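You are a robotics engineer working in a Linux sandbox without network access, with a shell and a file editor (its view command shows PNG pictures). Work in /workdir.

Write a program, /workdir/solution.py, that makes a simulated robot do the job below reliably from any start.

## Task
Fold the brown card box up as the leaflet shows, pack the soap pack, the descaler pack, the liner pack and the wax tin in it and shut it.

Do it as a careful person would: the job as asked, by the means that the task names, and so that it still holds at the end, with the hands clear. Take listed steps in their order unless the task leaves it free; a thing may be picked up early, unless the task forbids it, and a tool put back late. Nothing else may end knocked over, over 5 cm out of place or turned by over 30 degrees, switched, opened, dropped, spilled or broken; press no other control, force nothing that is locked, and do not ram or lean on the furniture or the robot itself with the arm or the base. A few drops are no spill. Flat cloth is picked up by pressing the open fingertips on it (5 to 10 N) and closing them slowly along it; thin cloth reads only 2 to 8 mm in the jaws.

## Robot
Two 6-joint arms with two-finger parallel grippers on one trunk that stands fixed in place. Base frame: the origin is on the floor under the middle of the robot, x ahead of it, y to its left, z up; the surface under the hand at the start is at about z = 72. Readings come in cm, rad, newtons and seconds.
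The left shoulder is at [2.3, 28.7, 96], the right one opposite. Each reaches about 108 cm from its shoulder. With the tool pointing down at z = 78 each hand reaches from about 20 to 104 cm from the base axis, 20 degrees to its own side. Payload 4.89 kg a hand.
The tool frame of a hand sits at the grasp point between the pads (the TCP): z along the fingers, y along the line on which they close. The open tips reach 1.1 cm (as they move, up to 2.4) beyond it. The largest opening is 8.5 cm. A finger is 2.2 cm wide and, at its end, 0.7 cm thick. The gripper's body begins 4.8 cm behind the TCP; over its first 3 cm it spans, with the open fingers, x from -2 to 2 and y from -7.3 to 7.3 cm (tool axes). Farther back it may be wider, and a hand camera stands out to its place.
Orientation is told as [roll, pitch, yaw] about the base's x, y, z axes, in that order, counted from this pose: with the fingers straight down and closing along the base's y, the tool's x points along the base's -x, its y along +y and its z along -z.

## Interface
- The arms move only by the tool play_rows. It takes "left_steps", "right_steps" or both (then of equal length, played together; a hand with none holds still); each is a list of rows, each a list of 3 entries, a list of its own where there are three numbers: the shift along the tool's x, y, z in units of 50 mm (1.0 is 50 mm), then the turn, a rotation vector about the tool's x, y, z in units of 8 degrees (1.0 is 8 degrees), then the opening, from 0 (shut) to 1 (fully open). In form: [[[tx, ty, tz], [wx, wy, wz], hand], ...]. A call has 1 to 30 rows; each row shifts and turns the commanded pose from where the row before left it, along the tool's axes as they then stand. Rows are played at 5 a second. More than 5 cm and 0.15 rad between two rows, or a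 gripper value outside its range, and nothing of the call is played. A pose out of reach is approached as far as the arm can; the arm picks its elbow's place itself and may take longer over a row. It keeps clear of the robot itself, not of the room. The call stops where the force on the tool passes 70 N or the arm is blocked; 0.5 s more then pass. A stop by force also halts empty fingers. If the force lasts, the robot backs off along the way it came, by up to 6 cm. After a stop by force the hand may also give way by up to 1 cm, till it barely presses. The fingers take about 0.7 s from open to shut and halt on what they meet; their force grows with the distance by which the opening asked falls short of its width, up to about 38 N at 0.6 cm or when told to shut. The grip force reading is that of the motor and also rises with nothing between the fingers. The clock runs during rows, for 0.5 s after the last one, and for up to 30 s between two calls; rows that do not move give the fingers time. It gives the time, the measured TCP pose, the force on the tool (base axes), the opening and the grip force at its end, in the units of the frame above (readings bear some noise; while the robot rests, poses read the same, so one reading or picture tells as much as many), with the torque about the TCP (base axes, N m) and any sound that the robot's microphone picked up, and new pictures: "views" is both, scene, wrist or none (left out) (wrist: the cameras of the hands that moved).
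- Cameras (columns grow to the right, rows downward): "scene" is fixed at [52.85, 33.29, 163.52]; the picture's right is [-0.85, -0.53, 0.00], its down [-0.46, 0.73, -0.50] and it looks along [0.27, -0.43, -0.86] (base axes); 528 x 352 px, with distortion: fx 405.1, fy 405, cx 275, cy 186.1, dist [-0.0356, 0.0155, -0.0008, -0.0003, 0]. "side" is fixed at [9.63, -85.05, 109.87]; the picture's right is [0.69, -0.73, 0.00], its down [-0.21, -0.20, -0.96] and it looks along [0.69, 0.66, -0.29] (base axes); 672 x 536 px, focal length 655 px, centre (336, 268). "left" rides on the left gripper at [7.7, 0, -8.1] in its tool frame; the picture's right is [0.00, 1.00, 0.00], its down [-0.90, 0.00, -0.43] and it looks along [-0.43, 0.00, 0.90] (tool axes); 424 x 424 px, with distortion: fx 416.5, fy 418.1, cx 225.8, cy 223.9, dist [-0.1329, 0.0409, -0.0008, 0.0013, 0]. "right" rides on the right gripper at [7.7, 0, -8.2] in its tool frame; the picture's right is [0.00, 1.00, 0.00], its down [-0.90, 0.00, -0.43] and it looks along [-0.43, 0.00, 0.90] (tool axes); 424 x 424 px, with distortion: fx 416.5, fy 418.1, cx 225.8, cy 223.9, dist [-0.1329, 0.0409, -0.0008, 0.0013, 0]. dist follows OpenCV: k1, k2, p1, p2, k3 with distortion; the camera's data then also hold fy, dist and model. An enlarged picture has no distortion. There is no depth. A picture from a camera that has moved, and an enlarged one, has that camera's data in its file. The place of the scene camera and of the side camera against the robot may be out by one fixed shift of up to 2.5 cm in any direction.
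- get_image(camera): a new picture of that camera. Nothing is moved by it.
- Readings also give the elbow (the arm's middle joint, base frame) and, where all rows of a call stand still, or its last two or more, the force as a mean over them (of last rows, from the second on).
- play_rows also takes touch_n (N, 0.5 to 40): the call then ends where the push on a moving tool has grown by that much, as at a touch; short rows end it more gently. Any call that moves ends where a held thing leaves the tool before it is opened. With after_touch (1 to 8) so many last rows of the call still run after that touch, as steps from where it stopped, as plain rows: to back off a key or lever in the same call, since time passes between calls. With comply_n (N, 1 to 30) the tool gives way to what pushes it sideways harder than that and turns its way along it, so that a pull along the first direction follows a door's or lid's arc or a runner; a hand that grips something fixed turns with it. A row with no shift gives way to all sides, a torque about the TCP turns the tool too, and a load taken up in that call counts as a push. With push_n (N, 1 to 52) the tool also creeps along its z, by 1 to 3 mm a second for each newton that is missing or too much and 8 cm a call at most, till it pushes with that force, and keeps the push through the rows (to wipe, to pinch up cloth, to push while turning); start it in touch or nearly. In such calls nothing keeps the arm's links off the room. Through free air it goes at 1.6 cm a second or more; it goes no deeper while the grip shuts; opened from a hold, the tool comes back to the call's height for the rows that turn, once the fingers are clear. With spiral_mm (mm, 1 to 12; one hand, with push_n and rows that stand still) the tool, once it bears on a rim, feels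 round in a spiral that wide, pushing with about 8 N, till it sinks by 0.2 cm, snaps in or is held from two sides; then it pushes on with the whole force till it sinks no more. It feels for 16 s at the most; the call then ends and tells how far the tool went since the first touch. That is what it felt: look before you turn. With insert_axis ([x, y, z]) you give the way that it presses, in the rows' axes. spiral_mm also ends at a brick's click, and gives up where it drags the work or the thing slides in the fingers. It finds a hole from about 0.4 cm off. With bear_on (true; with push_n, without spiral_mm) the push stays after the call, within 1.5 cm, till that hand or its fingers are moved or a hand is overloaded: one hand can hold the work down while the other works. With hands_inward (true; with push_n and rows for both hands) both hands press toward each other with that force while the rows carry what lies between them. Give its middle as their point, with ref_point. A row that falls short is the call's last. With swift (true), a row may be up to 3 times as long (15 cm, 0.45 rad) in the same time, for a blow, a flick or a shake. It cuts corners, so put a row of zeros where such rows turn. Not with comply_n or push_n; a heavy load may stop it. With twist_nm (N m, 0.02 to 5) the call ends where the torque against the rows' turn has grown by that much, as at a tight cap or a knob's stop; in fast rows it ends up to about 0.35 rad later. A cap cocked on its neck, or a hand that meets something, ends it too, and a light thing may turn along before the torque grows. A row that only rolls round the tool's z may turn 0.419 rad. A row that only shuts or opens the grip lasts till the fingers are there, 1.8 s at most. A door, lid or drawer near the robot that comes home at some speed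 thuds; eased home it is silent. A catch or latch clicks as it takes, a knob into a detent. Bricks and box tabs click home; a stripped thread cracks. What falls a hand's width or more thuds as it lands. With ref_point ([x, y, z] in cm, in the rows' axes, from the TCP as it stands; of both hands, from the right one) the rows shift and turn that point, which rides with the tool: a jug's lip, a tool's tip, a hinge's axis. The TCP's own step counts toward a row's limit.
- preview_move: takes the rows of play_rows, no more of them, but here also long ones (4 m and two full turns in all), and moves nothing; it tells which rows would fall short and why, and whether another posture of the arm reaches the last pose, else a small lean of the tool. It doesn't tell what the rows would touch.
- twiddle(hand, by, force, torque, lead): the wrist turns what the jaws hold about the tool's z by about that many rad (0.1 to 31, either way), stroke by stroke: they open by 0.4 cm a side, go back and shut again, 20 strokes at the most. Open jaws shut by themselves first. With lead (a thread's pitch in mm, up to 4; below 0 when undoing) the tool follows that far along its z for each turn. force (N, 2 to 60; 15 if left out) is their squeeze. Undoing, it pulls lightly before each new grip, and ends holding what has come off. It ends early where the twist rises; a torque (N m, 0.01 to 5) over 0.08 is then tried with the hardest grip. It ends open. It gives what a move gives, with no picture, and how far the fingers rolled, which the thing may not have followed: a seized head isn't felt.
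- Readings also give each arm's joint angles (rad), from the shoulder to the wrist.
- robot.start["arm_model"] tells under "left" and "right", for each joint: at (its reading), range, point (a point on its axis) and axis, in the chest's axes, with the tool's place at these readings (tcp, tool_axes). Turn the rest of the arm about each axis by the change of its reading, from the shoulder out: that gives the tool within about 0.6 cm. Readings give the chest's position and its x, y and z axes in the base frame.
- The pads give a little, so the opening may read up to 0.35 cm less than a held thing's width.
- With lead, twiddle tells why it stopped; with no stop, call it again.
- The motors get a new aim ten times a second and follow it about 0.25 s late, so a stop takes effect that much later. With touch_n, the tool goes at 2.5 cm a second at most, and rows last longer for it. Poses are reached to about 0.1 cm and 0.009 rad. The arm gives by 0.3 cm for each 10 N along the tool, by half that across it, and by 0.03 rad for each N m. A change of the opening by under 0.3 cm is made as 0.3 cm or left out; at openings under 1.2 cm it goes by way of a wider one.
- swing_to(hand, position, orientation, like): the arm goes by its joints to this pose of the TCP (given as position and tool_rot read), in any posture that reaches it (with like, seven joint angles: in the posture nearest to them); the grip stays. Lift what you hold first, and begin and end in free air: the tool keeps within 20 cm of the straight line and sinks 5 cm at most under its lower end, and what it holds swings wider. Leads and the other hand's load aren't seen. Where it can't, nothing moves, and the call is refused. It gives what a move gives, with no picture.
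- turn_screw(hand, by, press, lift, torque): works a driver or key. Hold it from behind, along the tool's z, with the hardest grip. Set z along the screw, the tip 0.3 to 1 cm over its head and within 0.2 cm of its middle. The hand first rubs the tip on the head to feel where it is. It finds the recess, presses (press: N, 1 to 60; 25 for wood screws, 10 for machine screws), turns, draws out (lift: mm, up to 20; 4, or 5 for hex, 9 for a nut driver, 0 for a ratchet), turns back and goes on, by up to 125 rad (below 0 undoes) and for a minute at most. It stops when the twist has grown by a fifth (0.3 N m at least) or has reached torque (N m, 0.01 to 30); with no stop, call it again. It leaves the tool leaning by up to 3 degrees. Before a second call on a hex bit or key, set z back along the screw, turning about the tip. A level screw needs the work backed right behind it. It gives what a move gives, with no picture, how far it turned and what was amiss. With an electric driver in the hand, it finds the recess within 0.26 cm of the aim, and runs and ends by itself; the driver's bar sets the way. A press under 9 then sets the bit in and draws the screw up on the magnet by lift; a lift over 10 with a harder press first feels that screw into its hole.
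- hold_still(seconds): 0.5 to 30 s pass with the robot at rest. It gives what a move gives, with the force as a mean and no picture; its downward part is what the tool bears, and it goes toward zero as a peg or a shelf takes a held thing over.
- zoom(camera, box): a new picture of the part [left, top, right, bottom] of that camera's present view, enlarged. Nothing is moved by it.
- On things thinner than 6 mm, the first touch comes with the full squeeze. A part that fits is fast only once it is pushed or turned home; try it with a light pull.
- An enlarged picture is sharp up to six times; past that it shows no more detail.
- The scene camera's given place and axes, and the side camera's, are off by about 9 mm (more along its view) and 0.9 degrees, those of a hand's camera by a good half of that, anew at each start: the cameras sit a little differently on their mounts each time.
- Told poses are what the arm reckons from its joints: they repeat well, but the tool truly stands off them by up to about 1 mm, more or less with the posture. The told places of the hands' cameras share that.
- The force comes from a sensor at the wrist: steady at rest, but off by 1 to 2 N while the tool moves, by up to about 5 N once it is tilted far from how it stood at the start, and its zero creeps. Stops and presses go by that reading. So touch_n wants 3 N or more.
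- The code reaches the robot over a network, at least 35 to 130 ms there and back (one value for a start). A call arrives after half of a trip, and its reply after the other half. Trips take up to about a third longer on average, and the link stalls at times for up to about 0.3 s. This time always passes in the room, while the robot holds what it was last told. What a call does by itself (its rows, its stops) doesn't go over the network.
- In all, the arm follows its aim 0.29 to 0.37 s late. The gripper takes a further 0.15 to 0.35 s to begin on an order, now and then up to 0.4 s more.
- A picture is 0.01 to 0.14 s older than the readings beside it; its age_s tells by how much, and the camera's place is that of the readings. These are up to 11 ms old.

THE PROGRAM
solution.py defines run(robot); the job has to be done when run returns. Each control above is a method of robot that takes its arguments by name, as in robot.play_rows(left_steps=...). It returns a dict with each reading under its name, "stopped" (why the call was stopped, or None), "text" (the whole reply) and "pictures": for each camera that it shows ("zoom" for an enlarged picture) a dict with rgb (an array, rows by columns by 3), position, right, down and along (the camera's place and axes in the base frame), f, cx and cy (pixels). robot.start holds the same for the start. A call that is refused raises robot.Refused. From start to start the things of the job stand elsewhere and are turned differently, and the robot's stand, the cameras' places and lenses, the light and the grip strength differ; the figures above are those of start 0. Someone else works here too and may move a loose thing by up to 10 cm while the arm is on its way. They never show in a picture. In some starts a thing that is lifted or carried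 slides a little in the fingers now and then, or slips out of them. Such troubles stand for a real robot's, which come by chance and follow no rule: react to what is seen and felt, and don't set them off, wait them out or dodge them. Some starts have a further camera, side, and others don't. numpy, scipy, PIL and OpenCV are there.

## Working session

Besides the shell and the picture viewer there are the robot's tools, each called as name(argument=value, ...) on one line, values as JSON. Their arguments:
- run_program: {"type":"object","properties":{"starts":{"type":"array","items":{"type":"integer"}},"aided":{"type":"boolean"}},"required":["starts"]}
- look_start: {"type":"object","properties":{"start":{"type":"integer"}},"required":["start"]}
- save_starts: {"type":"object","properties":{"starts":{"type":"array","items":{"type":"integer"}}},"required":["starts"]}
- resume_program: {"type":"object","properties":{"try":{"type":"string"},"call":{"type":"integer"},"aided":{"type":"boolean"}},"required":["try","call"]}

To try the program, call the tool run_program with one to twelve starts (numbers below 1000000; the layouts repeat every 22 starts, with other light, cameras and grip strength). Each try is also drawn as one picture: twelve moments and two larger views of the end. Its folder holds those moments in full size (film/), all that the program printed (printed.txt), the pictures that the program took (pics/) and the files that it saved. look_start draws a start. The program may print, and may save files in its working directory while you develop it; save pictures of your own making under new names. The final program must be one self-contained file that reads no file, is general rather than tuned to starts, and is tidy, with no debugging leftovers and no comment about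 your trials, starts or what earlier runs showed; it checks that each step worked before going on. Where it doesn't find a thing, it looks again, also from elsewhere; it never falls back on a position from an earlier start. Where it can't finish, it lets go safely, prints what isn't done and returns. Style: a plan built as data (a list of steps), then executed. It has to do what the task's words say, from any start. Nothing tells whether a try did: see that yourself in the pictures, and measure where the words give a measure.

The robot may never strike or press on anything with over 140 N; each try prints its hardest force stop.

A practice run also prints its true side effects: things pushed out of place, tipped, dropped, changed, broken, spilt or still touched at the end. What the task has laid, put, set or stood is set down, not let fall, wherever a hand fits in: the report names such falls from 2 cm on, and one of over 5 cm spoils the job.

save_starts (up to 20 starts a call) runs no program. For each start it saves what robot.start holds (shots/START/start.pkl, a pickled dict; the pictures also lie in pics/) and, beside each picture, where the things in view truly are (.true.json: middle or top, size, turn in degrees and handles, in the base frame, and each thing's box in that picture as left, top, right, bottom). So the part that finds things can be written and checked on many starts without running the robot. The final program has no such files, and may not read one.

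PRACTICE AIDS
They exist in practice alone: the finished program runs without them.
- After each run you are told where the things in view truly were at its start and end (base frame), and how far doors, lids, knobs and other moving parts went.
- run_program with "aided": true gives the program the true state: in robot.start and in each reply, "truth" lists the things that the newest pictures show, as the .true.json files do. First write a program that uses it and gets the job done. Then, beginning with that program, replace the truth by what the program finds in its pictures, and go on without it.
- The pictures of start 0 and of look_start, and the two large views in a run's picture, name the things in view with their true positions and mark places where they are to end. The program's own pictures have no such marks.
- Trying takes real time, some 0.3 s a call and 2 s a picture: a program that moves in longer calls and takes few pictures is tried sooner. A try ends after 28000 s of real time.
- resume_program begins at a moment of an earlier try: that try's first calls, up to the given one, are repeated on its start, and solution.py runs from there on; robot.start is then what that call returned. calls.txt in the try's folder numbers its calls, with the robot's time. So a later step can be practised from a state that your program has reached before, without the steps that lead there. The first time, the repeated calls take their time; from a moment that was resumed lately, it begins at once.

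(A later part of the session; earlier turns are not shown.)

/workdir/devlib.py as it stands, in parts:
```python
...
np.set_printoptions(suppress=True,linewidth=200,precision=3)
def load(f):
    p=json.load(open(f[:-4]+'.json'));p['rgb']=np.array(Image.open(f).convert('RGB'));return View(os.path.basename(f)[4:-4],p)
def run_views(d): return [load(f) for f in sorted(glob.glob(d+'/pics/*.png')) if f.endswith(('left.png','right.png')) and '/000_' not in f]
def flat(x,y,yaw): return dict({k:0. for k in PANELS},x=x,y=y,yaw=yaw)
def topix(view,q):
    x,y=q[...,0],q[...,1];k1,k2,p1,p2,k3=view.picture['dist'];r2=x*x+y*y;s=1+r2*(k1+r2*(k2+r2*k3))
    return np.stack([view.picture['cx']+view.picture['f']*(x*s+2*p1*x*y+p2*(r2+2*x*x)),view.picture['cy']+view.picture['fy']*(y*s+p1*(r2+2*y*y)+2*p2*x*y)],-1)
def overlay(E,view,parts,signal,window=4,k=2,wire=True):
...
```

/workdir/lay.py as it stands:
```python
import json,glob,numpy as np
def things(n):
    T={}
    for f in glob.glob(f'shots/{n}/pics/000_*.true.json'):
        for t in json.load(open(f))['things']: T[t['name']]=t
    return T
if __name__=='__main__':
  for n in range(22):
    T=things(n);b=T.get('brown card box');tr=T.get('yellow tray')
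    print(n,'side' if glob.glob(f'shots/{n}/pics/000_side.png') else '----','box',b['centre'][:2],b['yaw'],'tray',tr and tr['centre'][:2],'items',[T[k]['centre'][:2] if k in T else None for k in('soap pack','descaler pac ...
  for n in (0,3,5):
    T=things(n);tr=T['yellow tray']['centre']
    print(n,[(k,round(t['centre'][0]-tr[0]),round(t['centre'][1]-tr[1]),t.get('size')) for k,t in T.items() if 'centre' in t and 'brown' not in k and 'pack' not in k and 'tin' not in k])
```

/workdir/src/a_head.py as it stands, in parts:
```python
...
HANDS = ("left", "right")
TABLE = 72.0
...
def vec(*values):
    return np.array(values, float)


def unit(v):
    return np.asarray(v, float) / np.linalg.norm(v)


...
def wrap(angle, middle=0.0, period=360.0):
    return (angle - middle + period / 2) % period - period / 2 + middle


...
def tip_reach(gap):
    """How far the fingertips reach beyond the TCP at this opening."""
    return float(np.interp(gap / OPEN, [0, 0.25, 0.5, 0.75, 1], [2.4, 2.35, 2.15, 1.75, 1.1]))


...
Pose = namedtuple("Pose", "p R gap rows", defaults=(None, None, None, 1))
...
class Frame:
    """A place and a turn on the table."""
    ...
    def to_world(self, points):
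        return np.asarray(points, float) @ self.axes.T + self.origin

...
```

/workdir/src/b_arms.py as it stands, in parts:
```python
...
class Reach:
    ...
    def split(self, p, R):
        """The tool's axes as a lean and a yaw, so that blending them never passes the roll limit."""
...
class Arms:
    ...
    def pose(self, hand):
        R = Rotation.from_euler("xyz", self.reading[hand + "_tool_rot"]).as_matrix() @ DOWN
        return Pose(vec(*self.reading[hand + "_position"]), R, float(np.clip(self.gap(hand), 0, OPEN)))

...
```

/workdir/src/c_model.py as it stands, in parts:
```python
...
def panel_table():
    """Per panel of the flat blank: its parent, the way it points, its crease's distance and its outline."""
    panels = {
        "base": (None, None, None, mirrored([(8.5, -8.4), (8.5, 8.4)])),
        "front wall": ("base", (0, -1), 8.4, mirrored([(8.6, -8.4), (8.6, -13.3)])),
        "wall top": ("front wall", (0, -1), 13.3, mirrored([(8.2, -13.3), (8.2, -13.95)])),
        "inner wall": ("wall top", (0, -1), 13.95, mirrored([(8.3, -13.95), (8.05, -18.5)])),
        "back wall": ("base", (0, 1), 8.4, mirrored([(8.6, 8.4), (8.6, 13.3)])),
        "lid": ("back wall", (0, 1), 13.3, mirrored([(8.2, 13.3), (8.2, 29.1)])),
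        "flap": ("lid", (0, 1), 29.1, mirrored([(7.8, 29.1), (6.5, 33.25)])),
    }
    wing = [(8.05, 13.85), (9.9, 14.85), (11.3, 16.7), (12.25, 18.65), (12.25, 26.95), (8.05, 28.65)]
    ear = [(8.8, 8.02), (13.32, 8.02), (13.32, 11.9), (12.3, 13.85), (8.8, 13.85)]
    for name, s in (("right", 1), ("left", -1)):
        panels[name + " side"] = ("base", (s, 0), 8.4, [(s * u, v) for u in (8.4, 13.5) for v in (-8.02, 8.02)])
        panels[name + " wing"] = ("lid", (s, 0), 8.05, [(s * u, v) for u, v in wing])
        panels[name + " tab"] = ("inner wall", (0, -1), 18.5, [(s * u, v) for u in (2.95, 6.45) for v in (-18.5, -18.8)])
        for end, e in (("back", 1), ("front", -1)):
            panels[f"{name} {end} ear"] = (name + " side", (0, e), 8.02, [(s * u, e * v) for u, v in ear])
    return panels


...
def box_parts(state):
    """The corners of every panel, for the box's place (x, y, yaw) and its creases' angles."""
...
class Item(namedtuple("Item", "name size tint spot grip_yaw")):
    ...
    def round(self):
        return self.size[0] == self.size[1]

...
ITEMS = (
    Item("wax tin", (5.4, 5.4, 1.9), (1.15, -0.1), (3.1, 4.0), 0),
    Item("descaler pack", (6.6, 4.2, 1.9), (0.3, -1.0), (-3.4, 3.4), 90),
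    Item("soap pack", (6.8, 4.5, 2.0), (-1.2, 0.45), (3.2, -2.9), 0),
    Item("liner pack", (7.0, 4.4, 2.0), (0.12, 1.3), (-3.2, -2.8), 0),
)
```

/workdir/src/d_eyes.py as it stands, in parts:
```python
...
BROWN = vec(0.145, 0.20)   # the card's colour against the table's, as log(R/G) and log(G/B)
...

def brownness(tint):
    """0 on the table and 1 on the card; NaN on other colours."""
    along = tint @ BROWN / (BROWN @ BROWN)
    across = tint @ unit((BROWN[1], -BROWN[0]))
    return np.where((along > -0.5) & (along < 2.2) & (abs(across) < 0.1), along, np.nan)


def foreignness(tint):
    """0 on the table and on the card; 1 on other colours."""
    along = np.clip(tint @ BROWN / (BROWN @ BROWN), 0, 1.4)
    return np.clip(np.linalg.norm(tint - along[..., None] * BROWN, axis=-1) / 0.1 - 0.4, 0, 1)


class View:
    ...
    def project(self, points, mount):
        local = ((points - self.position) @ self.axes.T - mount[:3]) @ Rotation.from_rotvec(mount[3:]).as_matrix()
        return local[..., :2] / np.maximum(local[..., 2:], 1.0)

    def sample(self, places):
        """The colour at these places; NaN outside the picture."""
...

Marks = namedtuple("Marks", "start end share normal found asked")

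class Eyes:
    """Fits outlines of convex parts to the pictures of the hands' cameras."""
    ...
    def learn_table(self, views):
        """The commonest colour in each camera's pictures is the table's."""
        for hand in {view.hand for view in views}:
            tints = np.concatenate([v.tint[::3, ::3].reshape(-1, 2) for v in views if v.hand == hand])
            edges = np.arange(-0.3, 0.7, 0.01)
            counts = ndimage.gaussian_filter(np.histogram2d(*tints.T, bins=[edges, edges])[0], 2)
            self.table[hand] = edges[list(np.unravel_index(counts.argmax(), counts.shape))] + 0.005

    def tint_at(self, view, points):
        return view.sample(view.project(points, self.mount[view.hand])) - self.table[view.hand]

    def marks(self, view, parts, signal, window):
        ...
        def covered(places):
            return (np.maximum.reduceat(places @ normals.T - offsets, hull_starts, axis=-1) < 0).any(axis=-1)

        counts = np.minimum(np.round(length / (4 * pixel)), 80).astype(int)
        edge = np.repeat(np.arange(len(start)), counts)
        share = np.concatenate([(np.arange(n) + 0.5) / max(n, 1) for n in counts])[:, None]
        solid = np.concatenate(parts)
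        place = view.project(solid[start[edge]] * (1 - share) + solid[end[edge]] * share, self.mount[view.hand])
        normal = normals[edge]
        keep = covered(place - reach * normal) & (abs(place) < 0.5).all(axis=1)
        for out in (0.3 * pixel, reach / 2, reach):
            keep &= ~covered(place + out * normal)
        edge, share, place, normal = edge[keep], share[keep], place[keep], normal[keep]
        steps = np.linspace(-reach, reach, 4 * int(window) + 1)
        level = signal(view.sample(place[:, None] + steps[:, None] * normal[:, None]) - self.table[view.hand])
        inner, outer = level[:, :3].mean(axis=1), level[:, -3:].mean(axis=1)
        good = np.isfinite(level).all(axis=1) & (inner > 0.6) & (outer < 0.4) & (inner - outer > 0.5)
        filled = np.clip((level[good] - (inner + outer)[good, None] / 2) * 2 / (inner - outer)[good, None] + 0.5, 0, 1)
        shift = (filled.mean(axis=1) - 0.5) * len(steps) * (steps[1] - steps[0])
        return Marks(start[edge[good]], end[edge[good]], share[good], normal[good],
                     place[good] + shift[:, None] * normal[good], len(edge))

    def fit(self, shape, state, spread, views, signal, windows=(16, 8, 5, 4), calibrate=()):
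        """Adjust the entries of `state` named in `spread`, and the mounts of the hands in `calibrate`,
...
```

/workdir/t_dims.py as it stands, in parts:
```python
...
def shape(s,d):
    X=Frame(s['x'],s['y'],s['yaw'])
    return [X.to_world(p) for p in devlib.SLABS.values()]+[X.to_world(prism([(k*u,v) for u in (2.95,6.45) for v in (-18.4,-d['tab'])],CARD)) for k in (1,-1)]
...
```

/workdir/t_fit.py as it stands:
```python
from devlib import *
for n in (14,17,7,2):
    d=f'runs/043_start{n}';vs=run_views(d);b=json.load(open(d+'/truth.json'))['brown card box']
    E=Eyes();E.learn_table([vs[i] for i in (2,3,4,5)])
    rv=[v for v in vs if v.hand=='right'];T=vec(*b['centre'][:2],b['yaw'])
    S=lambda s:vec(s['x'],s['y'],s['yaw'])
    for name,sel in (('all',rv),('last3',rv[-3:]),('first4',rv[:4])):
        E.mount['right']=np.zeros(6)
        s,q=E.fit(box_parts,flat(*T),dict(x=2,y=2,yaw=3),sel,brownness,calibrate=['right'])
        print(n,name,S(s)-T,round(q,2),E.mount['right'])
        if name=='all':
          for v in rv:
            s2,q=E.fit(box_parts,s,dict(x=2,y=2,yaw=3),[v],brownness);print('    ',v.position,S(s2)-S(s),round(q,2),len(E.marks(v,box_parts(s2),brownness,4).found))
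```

```bash
cd /workdir; python3 - <<'EOF'
s=open('src/c_model.py').read()
s=s.replace('(8.05, -18.5)])),','(8.05, -18.7)])),')
s=s.replace('(6.5, 33.25)','(6.5, 33.1)')
s=s.replace('[(8.05, 13.85), (9.9, 14.85), (11.3, 16.7), (12.25, 18.65), (12.25, 26.95), (8.05, 28.65)]','[(8.05, 13.7), (9.9, 14.7), (11.3, 16.5), (12.25, 18.5), (12.25, 26.8), (8.05, 28.5)]')
s=s.replace('''    ear = [(8.8, 8.02), (13.32, 8.02), (13.32, 11.9), (12.3, 13.85), (8.8, 13.85)]\n''','')
s=s.replace('''        for end, e in (("back", 1), ("front", -1)):
''','''        for end, e, far in (("back", 1, 13.67), ("front", -1, 14.04)):
            ear = [(8.8, 8.02), (13.32, 8.02), (13.32, far - 2), (12.3, far), (8.8, far)]
''')
s=s.replace('(0, -1), 18.5, [(s * u, v) for u in (2.95, 6.45) for v in (-18.5, -18.8)])','(0, -1), 18.7, [(s * u, v) for u in (2.95, 6.45) for v in (-18.7, -19)])')
open('src/c_model.py','w').write(s)
EOF
python3 t_fit.py | grep -v '^  '; cat > t_item.py <<'EOF'
from devlib import *
import lay
for it in ITEMS:
  o=[]
  for n in (14,17,7,2):
    d=f'runs/043_start{n}';vs=run_views(d);T=json.load(open(d+'/truth.json'));t=T[it.name]
    E=Eyes();E.learn_table([vs[i] for i in (2,3,4,5)])
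    P=Frame(*t['centre'][:2],t['yaw']).to_world([(u,v,2) for u in np.arange(-3,3,.1) for v in np.arange(-3,3,.1)])
    for v in vs[2:5]:
        z=E.tint_at(v,P);z=z[np.isfinite(z).all(1)]
        if len(z)<3000: continue
        m=np.linalg.norm(z,axis=1);z=z[m>np.percentile(m,80)];o.append(np.median(z,0).round(2).tolist())
  print(it.name,o)
EOF
python3 t_item.py
```

```text
14 all [-0.034 -0.135 -0.483] 0.92 [-0.105  0.616  0.386  0.002 -0.003  0.003]
14 last3 [-0.044 -0.12  -0.326] 0.95 [-0.16   0.526  0.418  0.001 -0.001  0.   ]
14 first4 [ 0.018 -0.048 -0.478] 0.89 [-0.004  0.627  0.324  0.002 -0.003  0.003]
17 all [ 0.218 -0.069  0.059] 0.9 [-0.075  0.168  0.95  -0.     0.003 -0.001]
17 last3 [ 0.217 -0.072  0.002] 0.91 [ 0.056  0.115  0.985 -0.001  0.001 -0.   ]
17 first4 [0.171 0.087 0.072] 0.89 [-0.008  0.439  0.706  0.005  0.005  0.   ]
7 all [ 0.056 -0.147 -0.197] 0.92 [-0.163  0.074  0.452 -0.005  0.007  0.003]
7 last3 [ 0.056 -0.141 -0.207] 0.93 [-0.112  0.042  0.455 -0.006  0.006  0.003]
7 first4 [ 0.065  0.042 -0.212] 0.9 [-0.     0.22   0.432 -0.003  0.007  0.003]
2 all [ 0.1   -0.004 -0.442] 0.94 [-0.296  0.092  0.187  0.006  0.002  0.006]
2 last3 [ 0.125  0.001 -0.217] 0.97 [-0.362  0.103  0.19   0.006  0.003  0.002]
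2 first4 [ 0.114  0.235 -0.434] 0.91 [-0.009  0.034  0.19   0.004  0.001  0.006]
wax tin [[0.8, -0.02], [0.72, -0.04], [0.84, 0.01], [0.93, 0.0], [0.89, 0.04], [0.63, 0.01], [1.0, 0.03], [1.0, 0.02], [0.91, 0.02]]
descaler pack [[0.44, -1.12], [0.43, -1.09], [0.37, -0.97], [0.38, -0.99], [0.29, -0.88], [0.46, -1.16], [0.41, -1.09], [0.46, -1.13], [0.45, -1.14]]
soap pack [[-1.02, 0.5], [-1.21, 0.57], [-1.19, 0.57], [-1.14, 0.58], [-1.04, 0.54], [-1.16, 0.59], [-1.12, 0.53], [-1.1, 0.53], [-1.05, 0.52], [-1.05, 0.56], [-1.1, 0.54], [-1.08, 0.55]]
liner pack [[0.11, 0.93], [0.12, 0.96], [0.12, 1.8], [0.12, 1.78], [-0.0, -0.08], [0.15, 1.86], [0.16, 1.78], [0.14, 1.73], [0.15, 1.86]]
```

```bash
cd /workdir; python3 - <<'EOF'
s=open('src/c_model.py').read()
s=s.replace('(1.15, -0.1)','(0.9, 0.0)').replace('(0.3, -1.0)','(0.42, -1.1)').replace('(-1.2, 0.45)','(-1.1, 0.55)').replace('(0.12, 1.3)','(0.12, 1.4)')
open('src/c_model.py','w').write(s)
s=open('src/d_eyes.py').read()
s=s.replace('''def brownness(tint):''','''def table_grid(step, height=0.0):
    x, y = np.meshgrid(np.arange(15, 125, step), np.arange(-85, 65, step), indexing="ij")
    return np.stack([x, y, np.full(x.shape, TABLE + height)], axis=-1)


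def stamp(outlines, size):
    """A picture that is 1 within these convex outlines of (row, column) points."""
    picture = np.zeros(size, np.float32)
    for outline in outlines:
        cv2.fillConvexPoly(picture, cv2.convexHull(np.int32(outline[:, ::-1] * 16)), 1, shift=4)
    return picture


def brownness(tint):''')
s=s.replace('''def foreignness(tint):''','''def card_evidence(tint):
    """1 on the card, -1 on the table and 0 on other colours."""
    return np.nan_to_num(np.clip(2 * brownness(tint) - 1, -1, 1))


def foreignness(tint):''')
s=s.rstrip('\n')+'''

    def search_box(self, state, views):
        """The place on the whole table where the box's footprint matches best."""
        grid = table_grid(1.0)
        seen = np.float32(np.clip(sum(card_evidence(self.tint_at(view, grid)) for view in views), -1, 1))
        found = []
        for yaw in range(-180, 180, 3):
            parts = box_parts({**state, "x": 37, "y": 37, "yaw": yaw})
            score = cv2.filter2D(seen, -1, stamp([p[:, :2] for p in parts], (75, 75)), borderType=cv2.BORDER_CONSTANT)
            found.append((score.max(), *grid.reshape(-1, 3)[score.argmax(), :2], yaw))
        return {**state, **dict(zip(("x", "y", "yaw"), max(found)[1:]))}

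    def search_angle(self, state, name, angles, views):
        """Which of these angles of a crease matches the pictures best; in doubt, the one it has."""
        places = (np.stack(np.mgrid[:424, :424], axis=-1) - 212) / 400
        seen = [card_evidence(view.sample(places) - self.table[view.hand]) for view in views]

        def match(angle):
            parts = box_parts({**state, name: angle})
            shapes = ([view.project(p, self.mount[view.hand]) * 400 + 212 for p in parts] for view in views)
            return sum(np.sum(s * stamp(shape, s.shape)) for s, shape in zip(seen, shapes)) - 3 * abs(angle - state[name])

        return max([state[name], *angles], key=match)

    def find_item(self, item, views, least=0.55):
        """The item's place (x, y, yaw), or None."""
        grid, colour = table_grid(0.4, item.size[2] - 0.5), unit(item.tint)
        tried, found = [], []
        for view in views:
            tint = np.nan_to_num(self.tint_at(view, grid))
            labels, count = ndimage.label(tint @ colour > np.maximum(0.45, 0.93 * np.linalg.norm(tint, axis=-1)),
                                          np.ones((3, 3)))
            areas = np.bincount(labels.ravel()) * 0.4 ** 2
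            for label in np.flatnonzero((areas > 3) & (areas < 55)):
                middle, sides, yaw = cv2.minAreaRect(np.float32(grid[labels == label][:, :2]))
                if any(np.hypot(*np.subtract(middle, other)) < 0.6 for other in tried):
                    continue
                tried.append(middle)
                guess = dict(x=middle[0], y=middle[1], yaw=yaw + 90 * (sides[1] > sides[0]))
                spread = dict(x=1.5, y=1.5) if item.round else dict(x=1.5, y=1.5, yaw=15)
                found.append(self.fit(item.parts, guess, spread, views, foreignness, (11, 8, 6, 5)))
        place, share = max(found, key=lambda result: result[1], default=(None, 0))
        return place if share > least else None


class Room:
    """Where the table begins, and how far each place on it lies from things that are not the job's."""

    def __init__(self, eyes, views, own_parts):
        grid = table_grid(1.0)
        self.corner = grid[0, 0, :2]
        bare = np.any([abs(brownness(eyes.tint_at(view, grid))) < 0.45 for view in views], axis=0)
        own = stamp([part[:, :2] - self.corner for part in own_parts], bare.shape) > 0
        bare = ndimage.binary_opening(bare | own, np.ones((3, 3)))
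        first = np.argmax(bare.mean(axis=1) > 0.4)
        self.edge = grid[first, 0, 0]
        bare |= ndimage.binary_dilation(own, iterations=2)
        bare[5:first + 2] = True
        labels = ndimage.label(~bare)[0]
        self.distance = ndimage.distance_transform_edt(bare | (np.bincount(labels.ravel()) < 4)[labels])

    def clearance(self, points):
        cells = np.moveaxis(np.asarray(points)[..., :2] - self.corner, -1, 0)
        return ndimage.map_coordinates(self.distance, cells, order=1, mode="nearest")


'''
open('src/d_eyes.py','w').write(s)
EOF
cat > t_map.py <<'EOF'
from devlib import *
ims=[]
for n in (14,17,7,2):
    d=f'runs/043_start{n}';vs=run_views(d);T=json.load(open(d+'/truth.json'));b=T['brown card box']
    E=Eyes();E.learn_table([vs[i] for i in (2,3,4,5)]);t=time.time()
    s=E.search_box(flat(0,0,0),vs[:8]);print(n,s['x'],s['y'],s['yaw'],b['centre'],b['yaw'],round(time.time()-t,1))
    s,q=E.fit(box_parts,s,dict(x=2,y=2,yaw=3),vs,brownness,calibrate=HANDS);print(q,E.mount,round(time.time()-t,1))
    parts=box_parts(s)
    for it in ITEMS:
        f=E.find_item(it,vs[:8]);tt=T[it.name]
        print('  ',it.name,f and vec(f['x']-tt['centre'][0],f['y']-tt['centre'][1],wrap(f['yaw']-tt['yaw'],0,180)),f and round(E.fit(it.parts,f,dict(x=1,y=1),vs[:8],foreignness,(5,))[1],2),round(time.time()-t,1))
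        if f: parts+=it.parts(f)
    R=Room(E,vs[:8],parts);print('edge',R.edge)
    ims.append(cv2.resize(np.uint8(np.clip(R.distance*12+60*(R.distance>0),0,255))[::-1,::-1],None,fx=4,fy=4,interpolation=0))
Image.fromarray(np.vstack([np.hstack(ims[:2]),np.hstack(ims[2:])])).save('v/m.png')
EOF
python3 t_map.py
```

```text
14 61.0 -37.0 72 [61.3, -37.3, 72.1] 72.0 0.3
0.9258123850398529 {'left': array([ 0.077, -0.132,  0.206, -0.001, -0.001,  0.003]), 'right': array([-0.11 ,  0.615,  0.385,  0.002, -0.003,  0.003])} 0.9
   wax tin [ 0.097 -0.17  19.   ] 0.85 1.1
   descaler pack [ 0.141 -0.13  -0.97 ] 0.96 1.3
   soap pack [ 0.095 -0.221 -0.095] 0.84 1.5
   liner pack [ 0.261 -0.231  0.467] 0.89 1.8
edge 25.0
17 83.0 -30.0 87 [82.7, -30.2, 72.1] 86.0 0.3
0.9039797852179406 {'left': array([ 0.18 ,  0.064, -0.607,  0.001,  0.005,  0.009]), 'right': array([-0.08 ,  0.167,  0.949, -0.   ,  0.003, -0.001])} 0.8
   wax tin [ 0.343 -0.056 89.   ] 0.93 1.1
   descaler pack [ 0.284 -0.048  0.131] 0.83 1.3
   soap pack [ 0.346 -0.084 -0.643] 0.88 1.6
   liner pack [ 0.57  -0.063  0.562] 0.62 1.8
edge 43.0
7 75.0 -21.0 -165 [74.9, -20.8, 72.1] -165.0 0.2
0.9182926829268293 {'left': array([ 0.276,  0.309, -0.773, -0.001, -0.006,  0.011]), 'right': array([-0.168,  0.074,  0.451, -0.005,  0.007,  0.003])} 0.9
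   wax tin [  0.299  -0.136 -67.   ] 0.67 1.0
   descaler pack [ 0.113 -0.172 -0.098] 0.72 1.3
   soap pack [ 0.12  -0.051  0.243] 1.0 1.5
   liner pack None None 1.8
edge 50.0
2 75.0 -25.0 6 [74.9, -24.9, 72.1] 8.0 0.2
0.9354473386183465 {'left': array([ 0.194,  0.306,  0.37 ,  0.004, -0.   ,  0.007]), 'right': array([-0.305,  0.093,  0.186,  0.006,  0.002,  0.006])} 0.7
   wax tin [  0.156  -0.082 -77.   ] 0.82 0.9
   descaler pack [ 0.091 -0.024  0.387] 0.81 1.1
   soap pack [ 0.1   -0.081 -0.319] 0.95 1.4
   liner pack [ 0.247 -0.046  0.599] 0.9 1.8
edge 47.0
```

View /workdir/v/m.png

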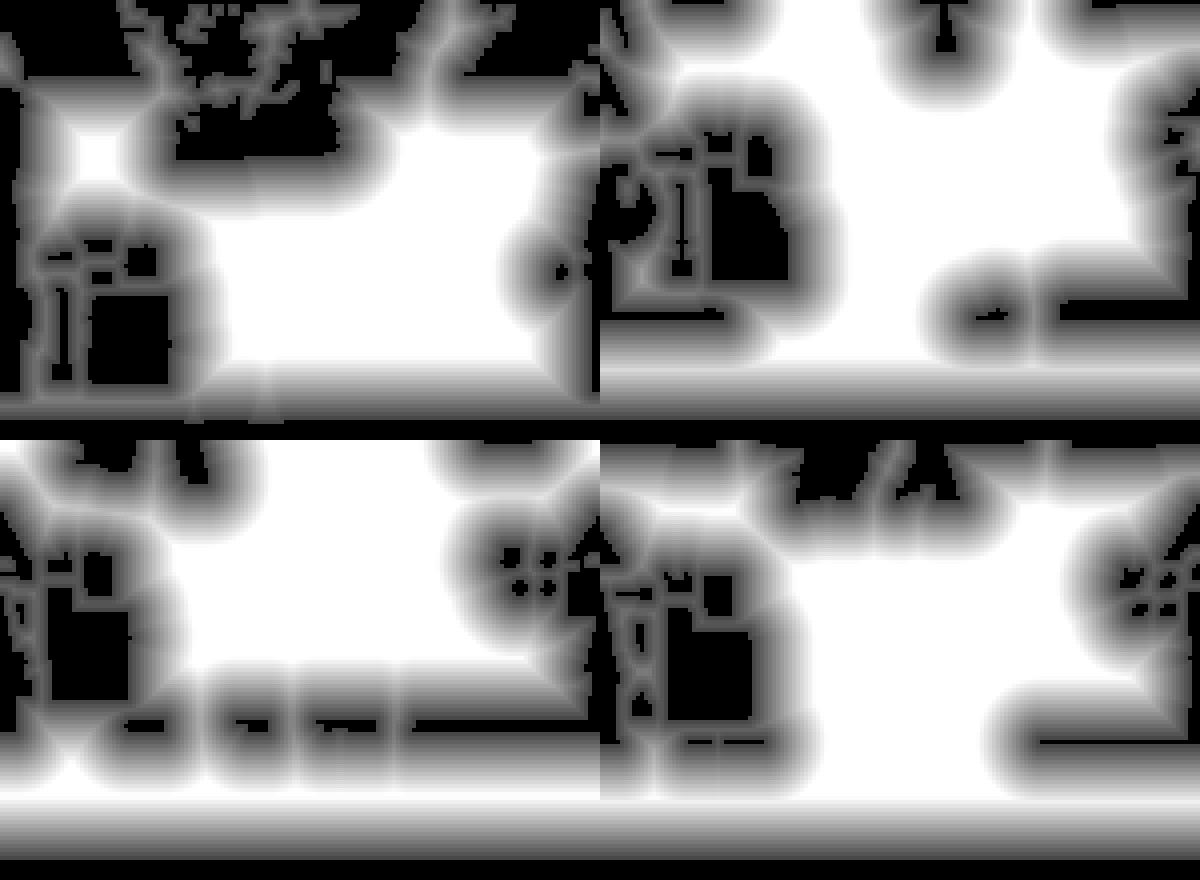

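```bash
cd /workdir; cat > t_lev.py <<'EOF'
from devlib import *
rows=[]
for n in (17,7):
    d=f'runs/043_start{n}';vs=run_views(d)
    E=Eyes();E.learn_table([vs[i] for i in (2,3,4,5)])
    r=[]
    for v in [vs[i] for i in (1,3,4,6)]:
        t=v.tint-E.table[v.hand];al=t@BROWN/(BROWN@BROWN);ac=t@unit((BROWN[1],-BROWN[0]))
        im=cv2.applyColorMap(np.uint8(np.clip((al+1)/2.2,0,1)*255),cv2.COLORMAP_TURBO)[...,::-1].copy();im[abs(ac)>.1]=0
        r.append(cv2.resize(im,(360,360)))
    rows.append(np.hstack(r))
Image.fromarray(np.vstack(rows)).save('v/m.png')
d='runs/043_start7';vs=run_views(d);E=Eyes();E.learn_table([vs[i] for i in (2,3,4,5)])
s,q=E.fit(box_parts,E.search_box(flat(0,0,0),vs[:8]),dict(x=2,y=2,yaw=3),vs,brownness,calibrate=HANDS)
f=E.find_item(ITEMS[3],vs[:8],0);print(f,E.fit(ITEMS[3].parts,f,dict(x=1,y=1),vs[:8],foreignness,(5,))[1])
o=[]
for v in (vs[3],vs[4]):
    q=np.int32(topix(v,v.project(vec(f['x'],f['y'],73),E.mount[v.hand])));im=overlay(E,v,ITEMS[3].parts(f),foreignness,5,k=4)
    o.append(im[q[1]*4-150:q[1]*4+150,q[0]*4-180:q[0]*4+180]);o.append(cv2.resize(np.uint8(foreignness(v.tint-E.table[v.hand])*255),None,fx=4,fy=4)[q[1]*4-150:q[1]*4+150,q[0]*4-180:q[0]*4+180,None].repeat(3,2))
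Image.fromarray(np.vstack(rows+[np.hstack(o)])).save('v/m.png')
EOF
python3 t_lev.py
```

```text
{'x': np.float64(100.7909553105795), 'y': np.float64(2.9332827628641778), 'yaw': np.float64(63.29196308502561)} 0.514018691588785
```

View /workdir/v/m.png

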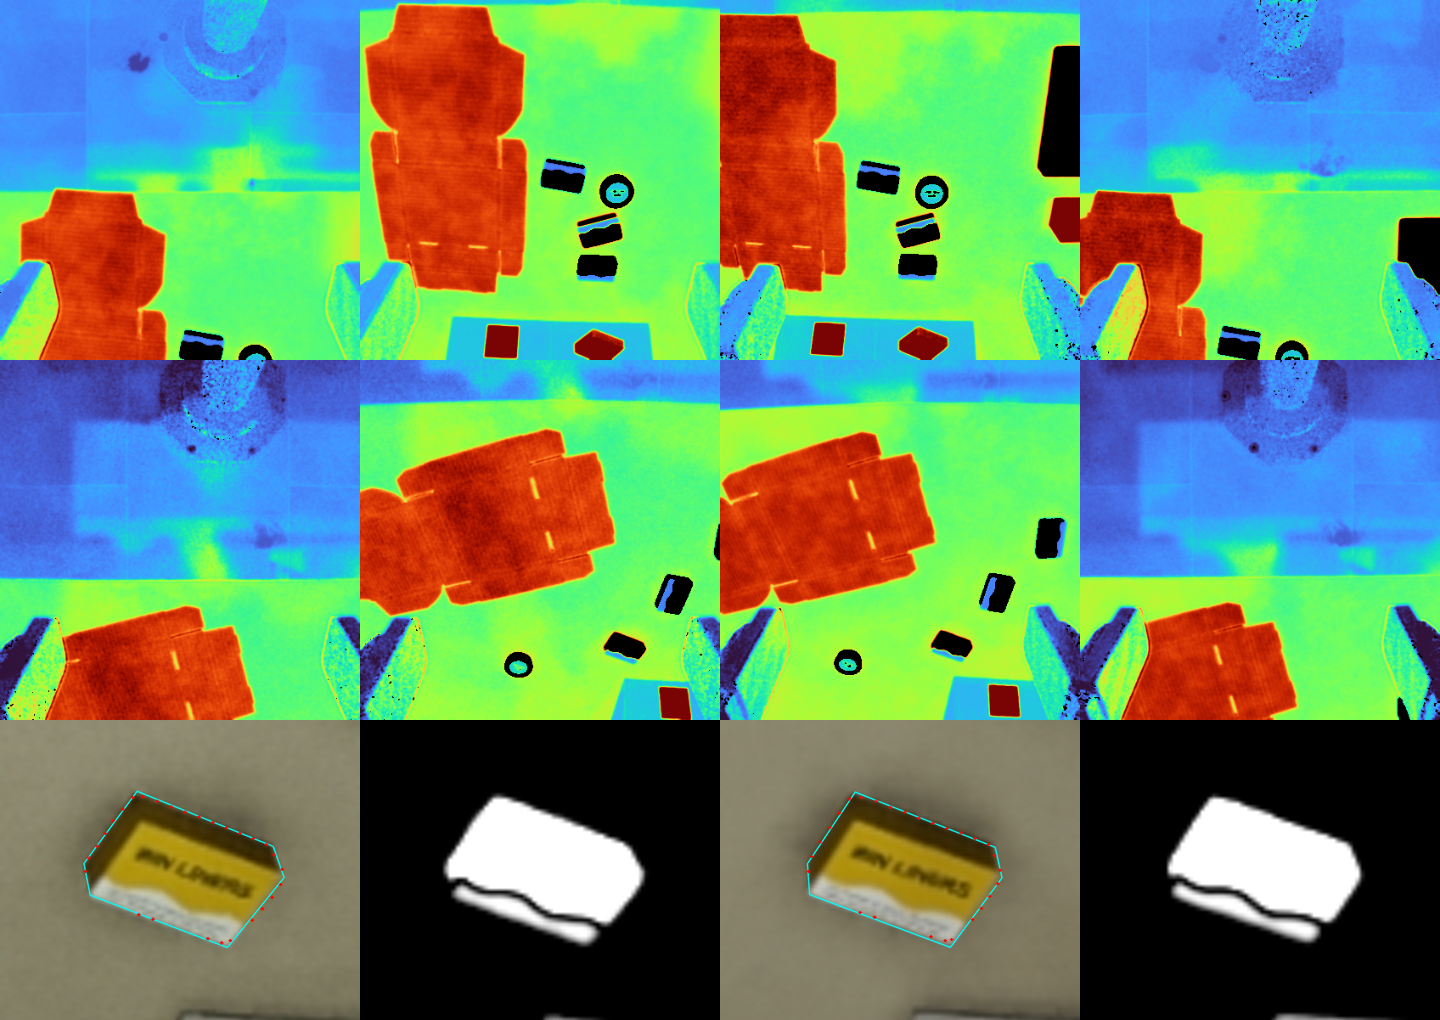

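```bash
cd /workdir; python3 - <<'EOF'
s=open('src/d_eyes.py').read()
a=s.index('def brownness');b=s.index('Marks = namedtuple')
s=s[:a]+'''def brownness(colour):
    """0 on the table and 1 on the card; NaN on other colours."""
    along = colour[..., :2] @ BROWN / (BROWN @ BROWN)
    across = colour[..., :2] @ unit((BROWN[1], -BROWN[0]))
    return np.where((along > -0.4) & (along < 2.2) & (abs(across) < 0.1), along, np.nan)


def card_evidence(colour):
    """1 on the card, -1 on the table and 0 on other colours."""
    return np.nan_to_num(np.clip(2 * brownness(colour) - 1, -1, 1))


def foreignness(profiles):
    """Along lines that start outside a thing: 0 on table and card, 1 on other colours and on white."""
    tint, light = profiles[..., :2], profiles[..., 2]
    along = np.clip(tint @ BROWN / (BROWN @ BROWN), -0.15, 1.4)
    coloured = np.linalg.norm(tint - along[..., None] * BROWN, axis=-1) / 0.15 - 0.3
    white = (light - light[:, :3].mean(axis=1, keepdims=True)) / 0.25 - 0.3
    return np.maximum.accumulate(np.clip(np.maximum(coloured, white), 0, 1), axis=1)


class View:
    """A picture of a hand's camera, as log(R/G), log(G/B) and log(G), with the fingers blanked out.
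    Places in it are (x/z, y/z) in the camera's axes."""

    def __init__(self, hand, picture, pose):
        self.hand, self.picture = hand, picture
        self.position = vec(*picture["position"])
        self.axes = Rotation.from_matrix([picture[k] for k in ("right", "down", "along")]).as_matrix()
        light = np.log(cv2.GaussianBlur(np.float32(picture["rgb"]), (0, 0), 0.8) + 4)
        self.colour = np.dstack([light[..., :2] - light[..., 1:], light[..., 1]])
        for side in (1, -1):
            finger = [(x, side * (pose.gap / 2 + y), z) for x in (-1.6, 1.6)
                      for z, wide in ((tip_reach(pose.gap) + 0.3, 1.8), (-3, 3)) for y in (-0.5, wide)]
            outline = self.pixels(self.project(finger @ pose.R.T + pose.p, np.zeros(6)))
            self.colour[stamp([outline.T], light.shape[:2]) > 0] = np.nan

    def project(self, points, mount):
        local = ((points - self.position) @ self.axes.T - mount[:3]) @ Rotation.from_rotvec(mount[3:]).as_matrix()
        return local[..., :2] / np.maximum(local[..., 2:], 1.0)

    def pixels(self, places):
        x, y = np.moveaxis(np.clip(places, -1, 1), -1, 0)
        k1, k2, p1, p2, k3 = self.picture["dist"]
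        r2 = x * x + y * y
        scale = 1 + r2 * (k1 + r2 * (k2 + r2 * k3))
        column = self.picture["cx"] + self.picture["f"] * (x * scale + 2 * p1 * x * y + p2 * (r2 + 2 * x * x))
        row = self.picture["cy"] + self.picture["fy"] * (y * scale + p1 * (r2 + 2 * y * y) + 2 * p2 * x * y)
        return np.array([row, column]) - 0.5

    def sample(self, places):
        """The colour at these places; NaN outside the picture."""
        pixels = self.pixels(places)
        return np.stack([ndimage.map_coordinates(self.colour[..., k], pixels, order=1, cval=np.nan)
                         for k in range(3)], axis=-1)


'''+s[b:]
s=s.replace('''            tints = np.concatenate([v.tint[::3, ::3].reshape(-1, 2) for v in views if v.hand == hand])
''','''            tints = np.concatenate([v.colour[::3, ::3, :2].reshape(-1, 2) for v in views if v.hand == hand])
''').replace('''self.table[hand] = edges[list(np.unravel_index(counts.argmax(), counts.shape))] + 0.005''','''self.table[hand] = vec(*edges[list(np.unravel_index(counts.argmax(), counts.shape))] + 0.005, 0)''')
s=s.replace('tint_at','colour_at').replace('np.nan_to_num(self.colour_at(view, grid))','np.nan_to_num(self.colour_at(view, grid)[..., :2])')
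a=s.index('        steps = np.linspace(-reach');b=s.index('        return Marks(')
s=s[:a]+'''        steps = np.linspace(reach, -reach, 4 * window + 1)
        colour = view.sample(place[:, None] + steps[:, None] * normal[:, None]) - self.table[view.hand]
        level, seen = signal(colour), np.isfinite(colour).all(axis=(1, 2))
        outer, inner = level[:, :3].mean(axis=1), level[:, -3:].mean(axis=1)
        good = seen & (inner > 0.6) & (outer < 0.4) & (inner - outer > 0.5)
        filled = (level[good] - (inner + outer)[good, None] / 2) * 2 / (inner - outer)[good, None] + 0.5
        shift = (np.clip(np.nan_to_num(filled, nan=1), 0, 1).mean(axis=1) - 0.5) * len(steps) * (steps[0] - steps[1])
'''+s[b:]
s=s.replace('normal[good], len(edge))','normal[good], seen.sum())').replace("keep = covered(place - reach * normal) & (abs(place) < 0.5).all(axis=1)","keep = covered(place - reach * normal) & (abs(place) < 0.6).all(axis=1)")
a=s.index('        bare = np.any(');b=s.index('        bare |= ndimage.binary_dilation')
s=s[:a]+'''        colours = np.array([eyes.colour_at(view, grid) for view in views])
        votes, seen = np.sum(abs(brownness(colours) - 0.1) < 0.32, axis=0), np.isfinite(colours[..., 0]).sum(axis=0)
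        own = stamp([part[:, :2] - self.corner for part in own_parts], votes.shape) > 0
        bare = ndimage.binary_opening((votes >= np.maximum(seen / 2, 1)) | own, np.ones((3, 3)))
        ahead = abs(grid[0, :, 1] + 18) < 28
        first = 1 + np.max(np.flatnonzero(bare[:55, ahead].mean(axis=1) < 0.8), initial=0)
        self.edge = grid[first, 0, 0]
'''+s[b:]
open('src/d_eyes.py','w').write(s)
s=open('devlib.py').read()
s=s.replace('''def load(f):
    p=json.load(open(f[:-4]+'.json'));p['rgb']=np.array(Image.open(f).convert('RGB'));return View(os.path.basename(f)[4:-4],p)''','''def load(f,gap=8.5):
    p=json.load(open(f[:-4]+'.json'));p['rgb']=np.array(Image.open(f).convert('RGB'))
    R=np.array([p['right'],p['down'],p['along']]).T@np.array([[0,1,0],[-.903,0,-.429],[-.429,0,.903]])
    return View(os.path.basename(f)[:-4].split('_')[1],p,Pose(p['position']-R@vec(7.7,0,-8.15),R,gap))''')
open('devlib.py','w').write(s)
EOF
python3 t_map.py; python3 - <<'EOF'
from devlib import *
vs=run_views('runs/043_start17');o=[]
for v in vs[2:5]:
    im=v.picture['rgb'].copy();im[np.isnan(v.colour[...,0]),0]=200;o.append(cv2.resize(im,(400,400)))
Image.fromarray(np.vstack([np.array(Image.open('v/m.png').convert('RGB')),np.hstack(o)])).save('v/m.png')
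EOF
```

```text
14 61.0 -37.0 72 [61.3, -37.3, 72.1] 72.0 0.3
0.9661121380160197 {'left': array([ 0.018, -0.19 ,  0.133, -0.002,  0.   ,  0.003]), 'right': array([-0.091,  0.64 ,  0.397,  0.003, -0.003,  0.003])} 0.7
   wax tin [ 0.101 -0.183 19.   ] 0.93 1.0
   descaler pack [ 0.18  -0.134 -0.516] 1.0 1.2
   soap pack [ 0.086 -0.254 -0.276] 1.0 1.5
   liner pack [ 0.215 -0.237  0.571] 0.92 1.8
edge 26.0
17 83.0 -30.0 87 [82.7, -30.2, 72.1] 86.0 0.3
0.9219512195121952 {'left': array([ 0.251, -0.06 , -0.498, -0.001,  0.004,  0.008]), 'right': array([-0.022,  0.187,  0.952, -0.   ,  0.002, -0.001])} 0.7
   wax tin [ 0.392 -0.069 -1.   ] 1.0 1.0
   descaler pack [ 0.34  -0.066 -0.002] 1.0 1.2
   soap pack [ 0.367 -0.131 -0.862] 1.0 1.4
   liner pack [ 0.456 -0.1    0.871] 0.97 1.8
edge 50.0
7 75.0 -21.0 -165 [74.9, -20.8, 72.1] -165.0 0.2
0.9670836076366031 {'left': array([ 0.188,  0.268, -0.777, -0.001, -0.005,  0.011]), 'right': array([-0.153,  0.073,  0.45 , -0.005,  0.006,  0.003])} 1.1
   wax tin [  0.337  -0.147 -67.   ] 1.0 1.2
   descaler pack [ 0.158 -0.183  0.207] 1.0 1.5
   soap pack [ 0.118 -0.05   0.372] 0.99 1.7
   liner pack [ 0.202 -0.056 -0.731] 1.0 2.0
edge 55.0
2 75.0 -25.0 6 [74.9, -24.9, 72.1] 8.0 0.2
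0.9717037928958459 {'left': array([0.172, 0.327, 0.373, 0.005, 0.   , 0.007]), 'right': array([-0.272,  0.091,  0.184,  0.005,  0.002,  0.005])} 0.7
   wax tin [  0.237  -0.015 -77.   ] 1.0 0.9
   descaler pack [ 0.146 -0.054 -0.204] 0.98 1.1
   soap pack [ 0.139 -0.021 -0.727] 1.0 1.4
   liner pack [ 0.222 -0.055  0.201] 0.94 1.7
edge 50.0
```

View /workdir/v/m.png

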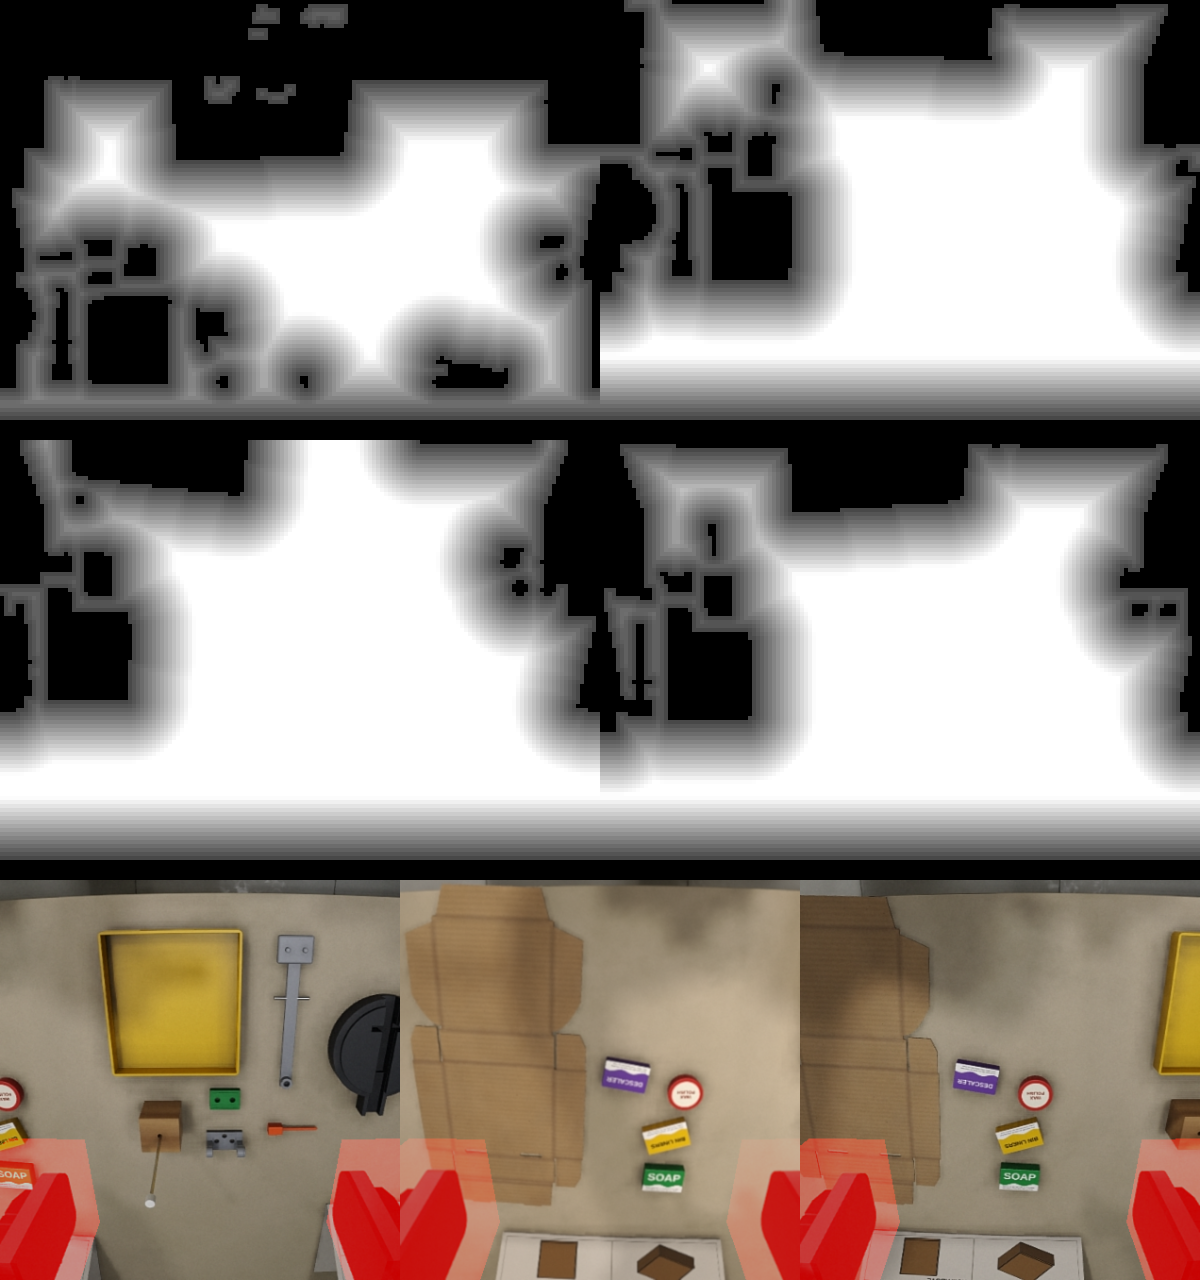

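```bash
cd /workdir; python3 - <<'EOF'
s=open('src/d_eyes.py').read()
a=s.index('class Room:')
s=s[:a]+'''class Room:
    """Where the table begins, and how far each place on it lies from things that are not the job's."""

    def __init__(self, eyes, views, own_parts):
        grid = table_grid(1.0)
        self.corner = grid[0, 0, :2]
        own = stamp([part[:, :2] - self.corner for part in own_parts], grid.shape[:2]) > 0
        bare = np.any([self.bare_table(eyes.colour_at(view, grid)) for view in views], axis=0)
        bare |= ndimage.binary_dilation(own, iterations=3)
        ahead = abs(grid[0, :, 1] + 18) < 28
        first = 1 + np.max(np.flatnonzero(bare[:55, ahead].mean(axis=1) < 0.75), initial=0)
        self.edge = grid[first, 0, 0] - 0.5
        bare[5:first + 2] = True
        labels = ndimage.label(~bare)[0]
        self.distance = ndimage.distance_transform_edt(bare | (np.bincount(labels.ravel()) < 7)[labels])

    @staticmethod
    def bare_table(colour):
        """The wide, even stretches of the table's colour."""
        level = colour[..., :2] @ BROWN / (BROWN @ BROWN)
        even = (abs(level) < 0.5) & (abs(colour[..., :2] @ unit((BROWN[1], -BROWN[0]))) < 0.08)
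        for axis in (0, 1):
            even &= abs(np.diff(colour[..., 2], axis=axis, prepend=np.nan)) < 0.15
            even &= abs(np.diff(level, axis=axis, prepend=np.nan)) < 0.25
        labels, count = ndimage.label(ndimage.binary_opening(even, np.ones((2, 2))))
        wide = [k for k in range(1, count + 1) if np.sum(labels == k) > 200 and np.median(level[labels == k]) > -0.25]
        return np.isin(labels, wide)

    def clearance(self, points):
        cells = np.moveaxis(np.asarray(points)[..., :2] - self.corner, -1, 0)
        return ndimage.map_coordinates(self.distance, cells, order=1, mode="nearest")


'''
open('src/d_eyes.py','w').write(s)
EOF
python3 t_map.py | grep edge
```

```text
edge 26.5
edge 51.5
edge 56.5
edge 50.5
```

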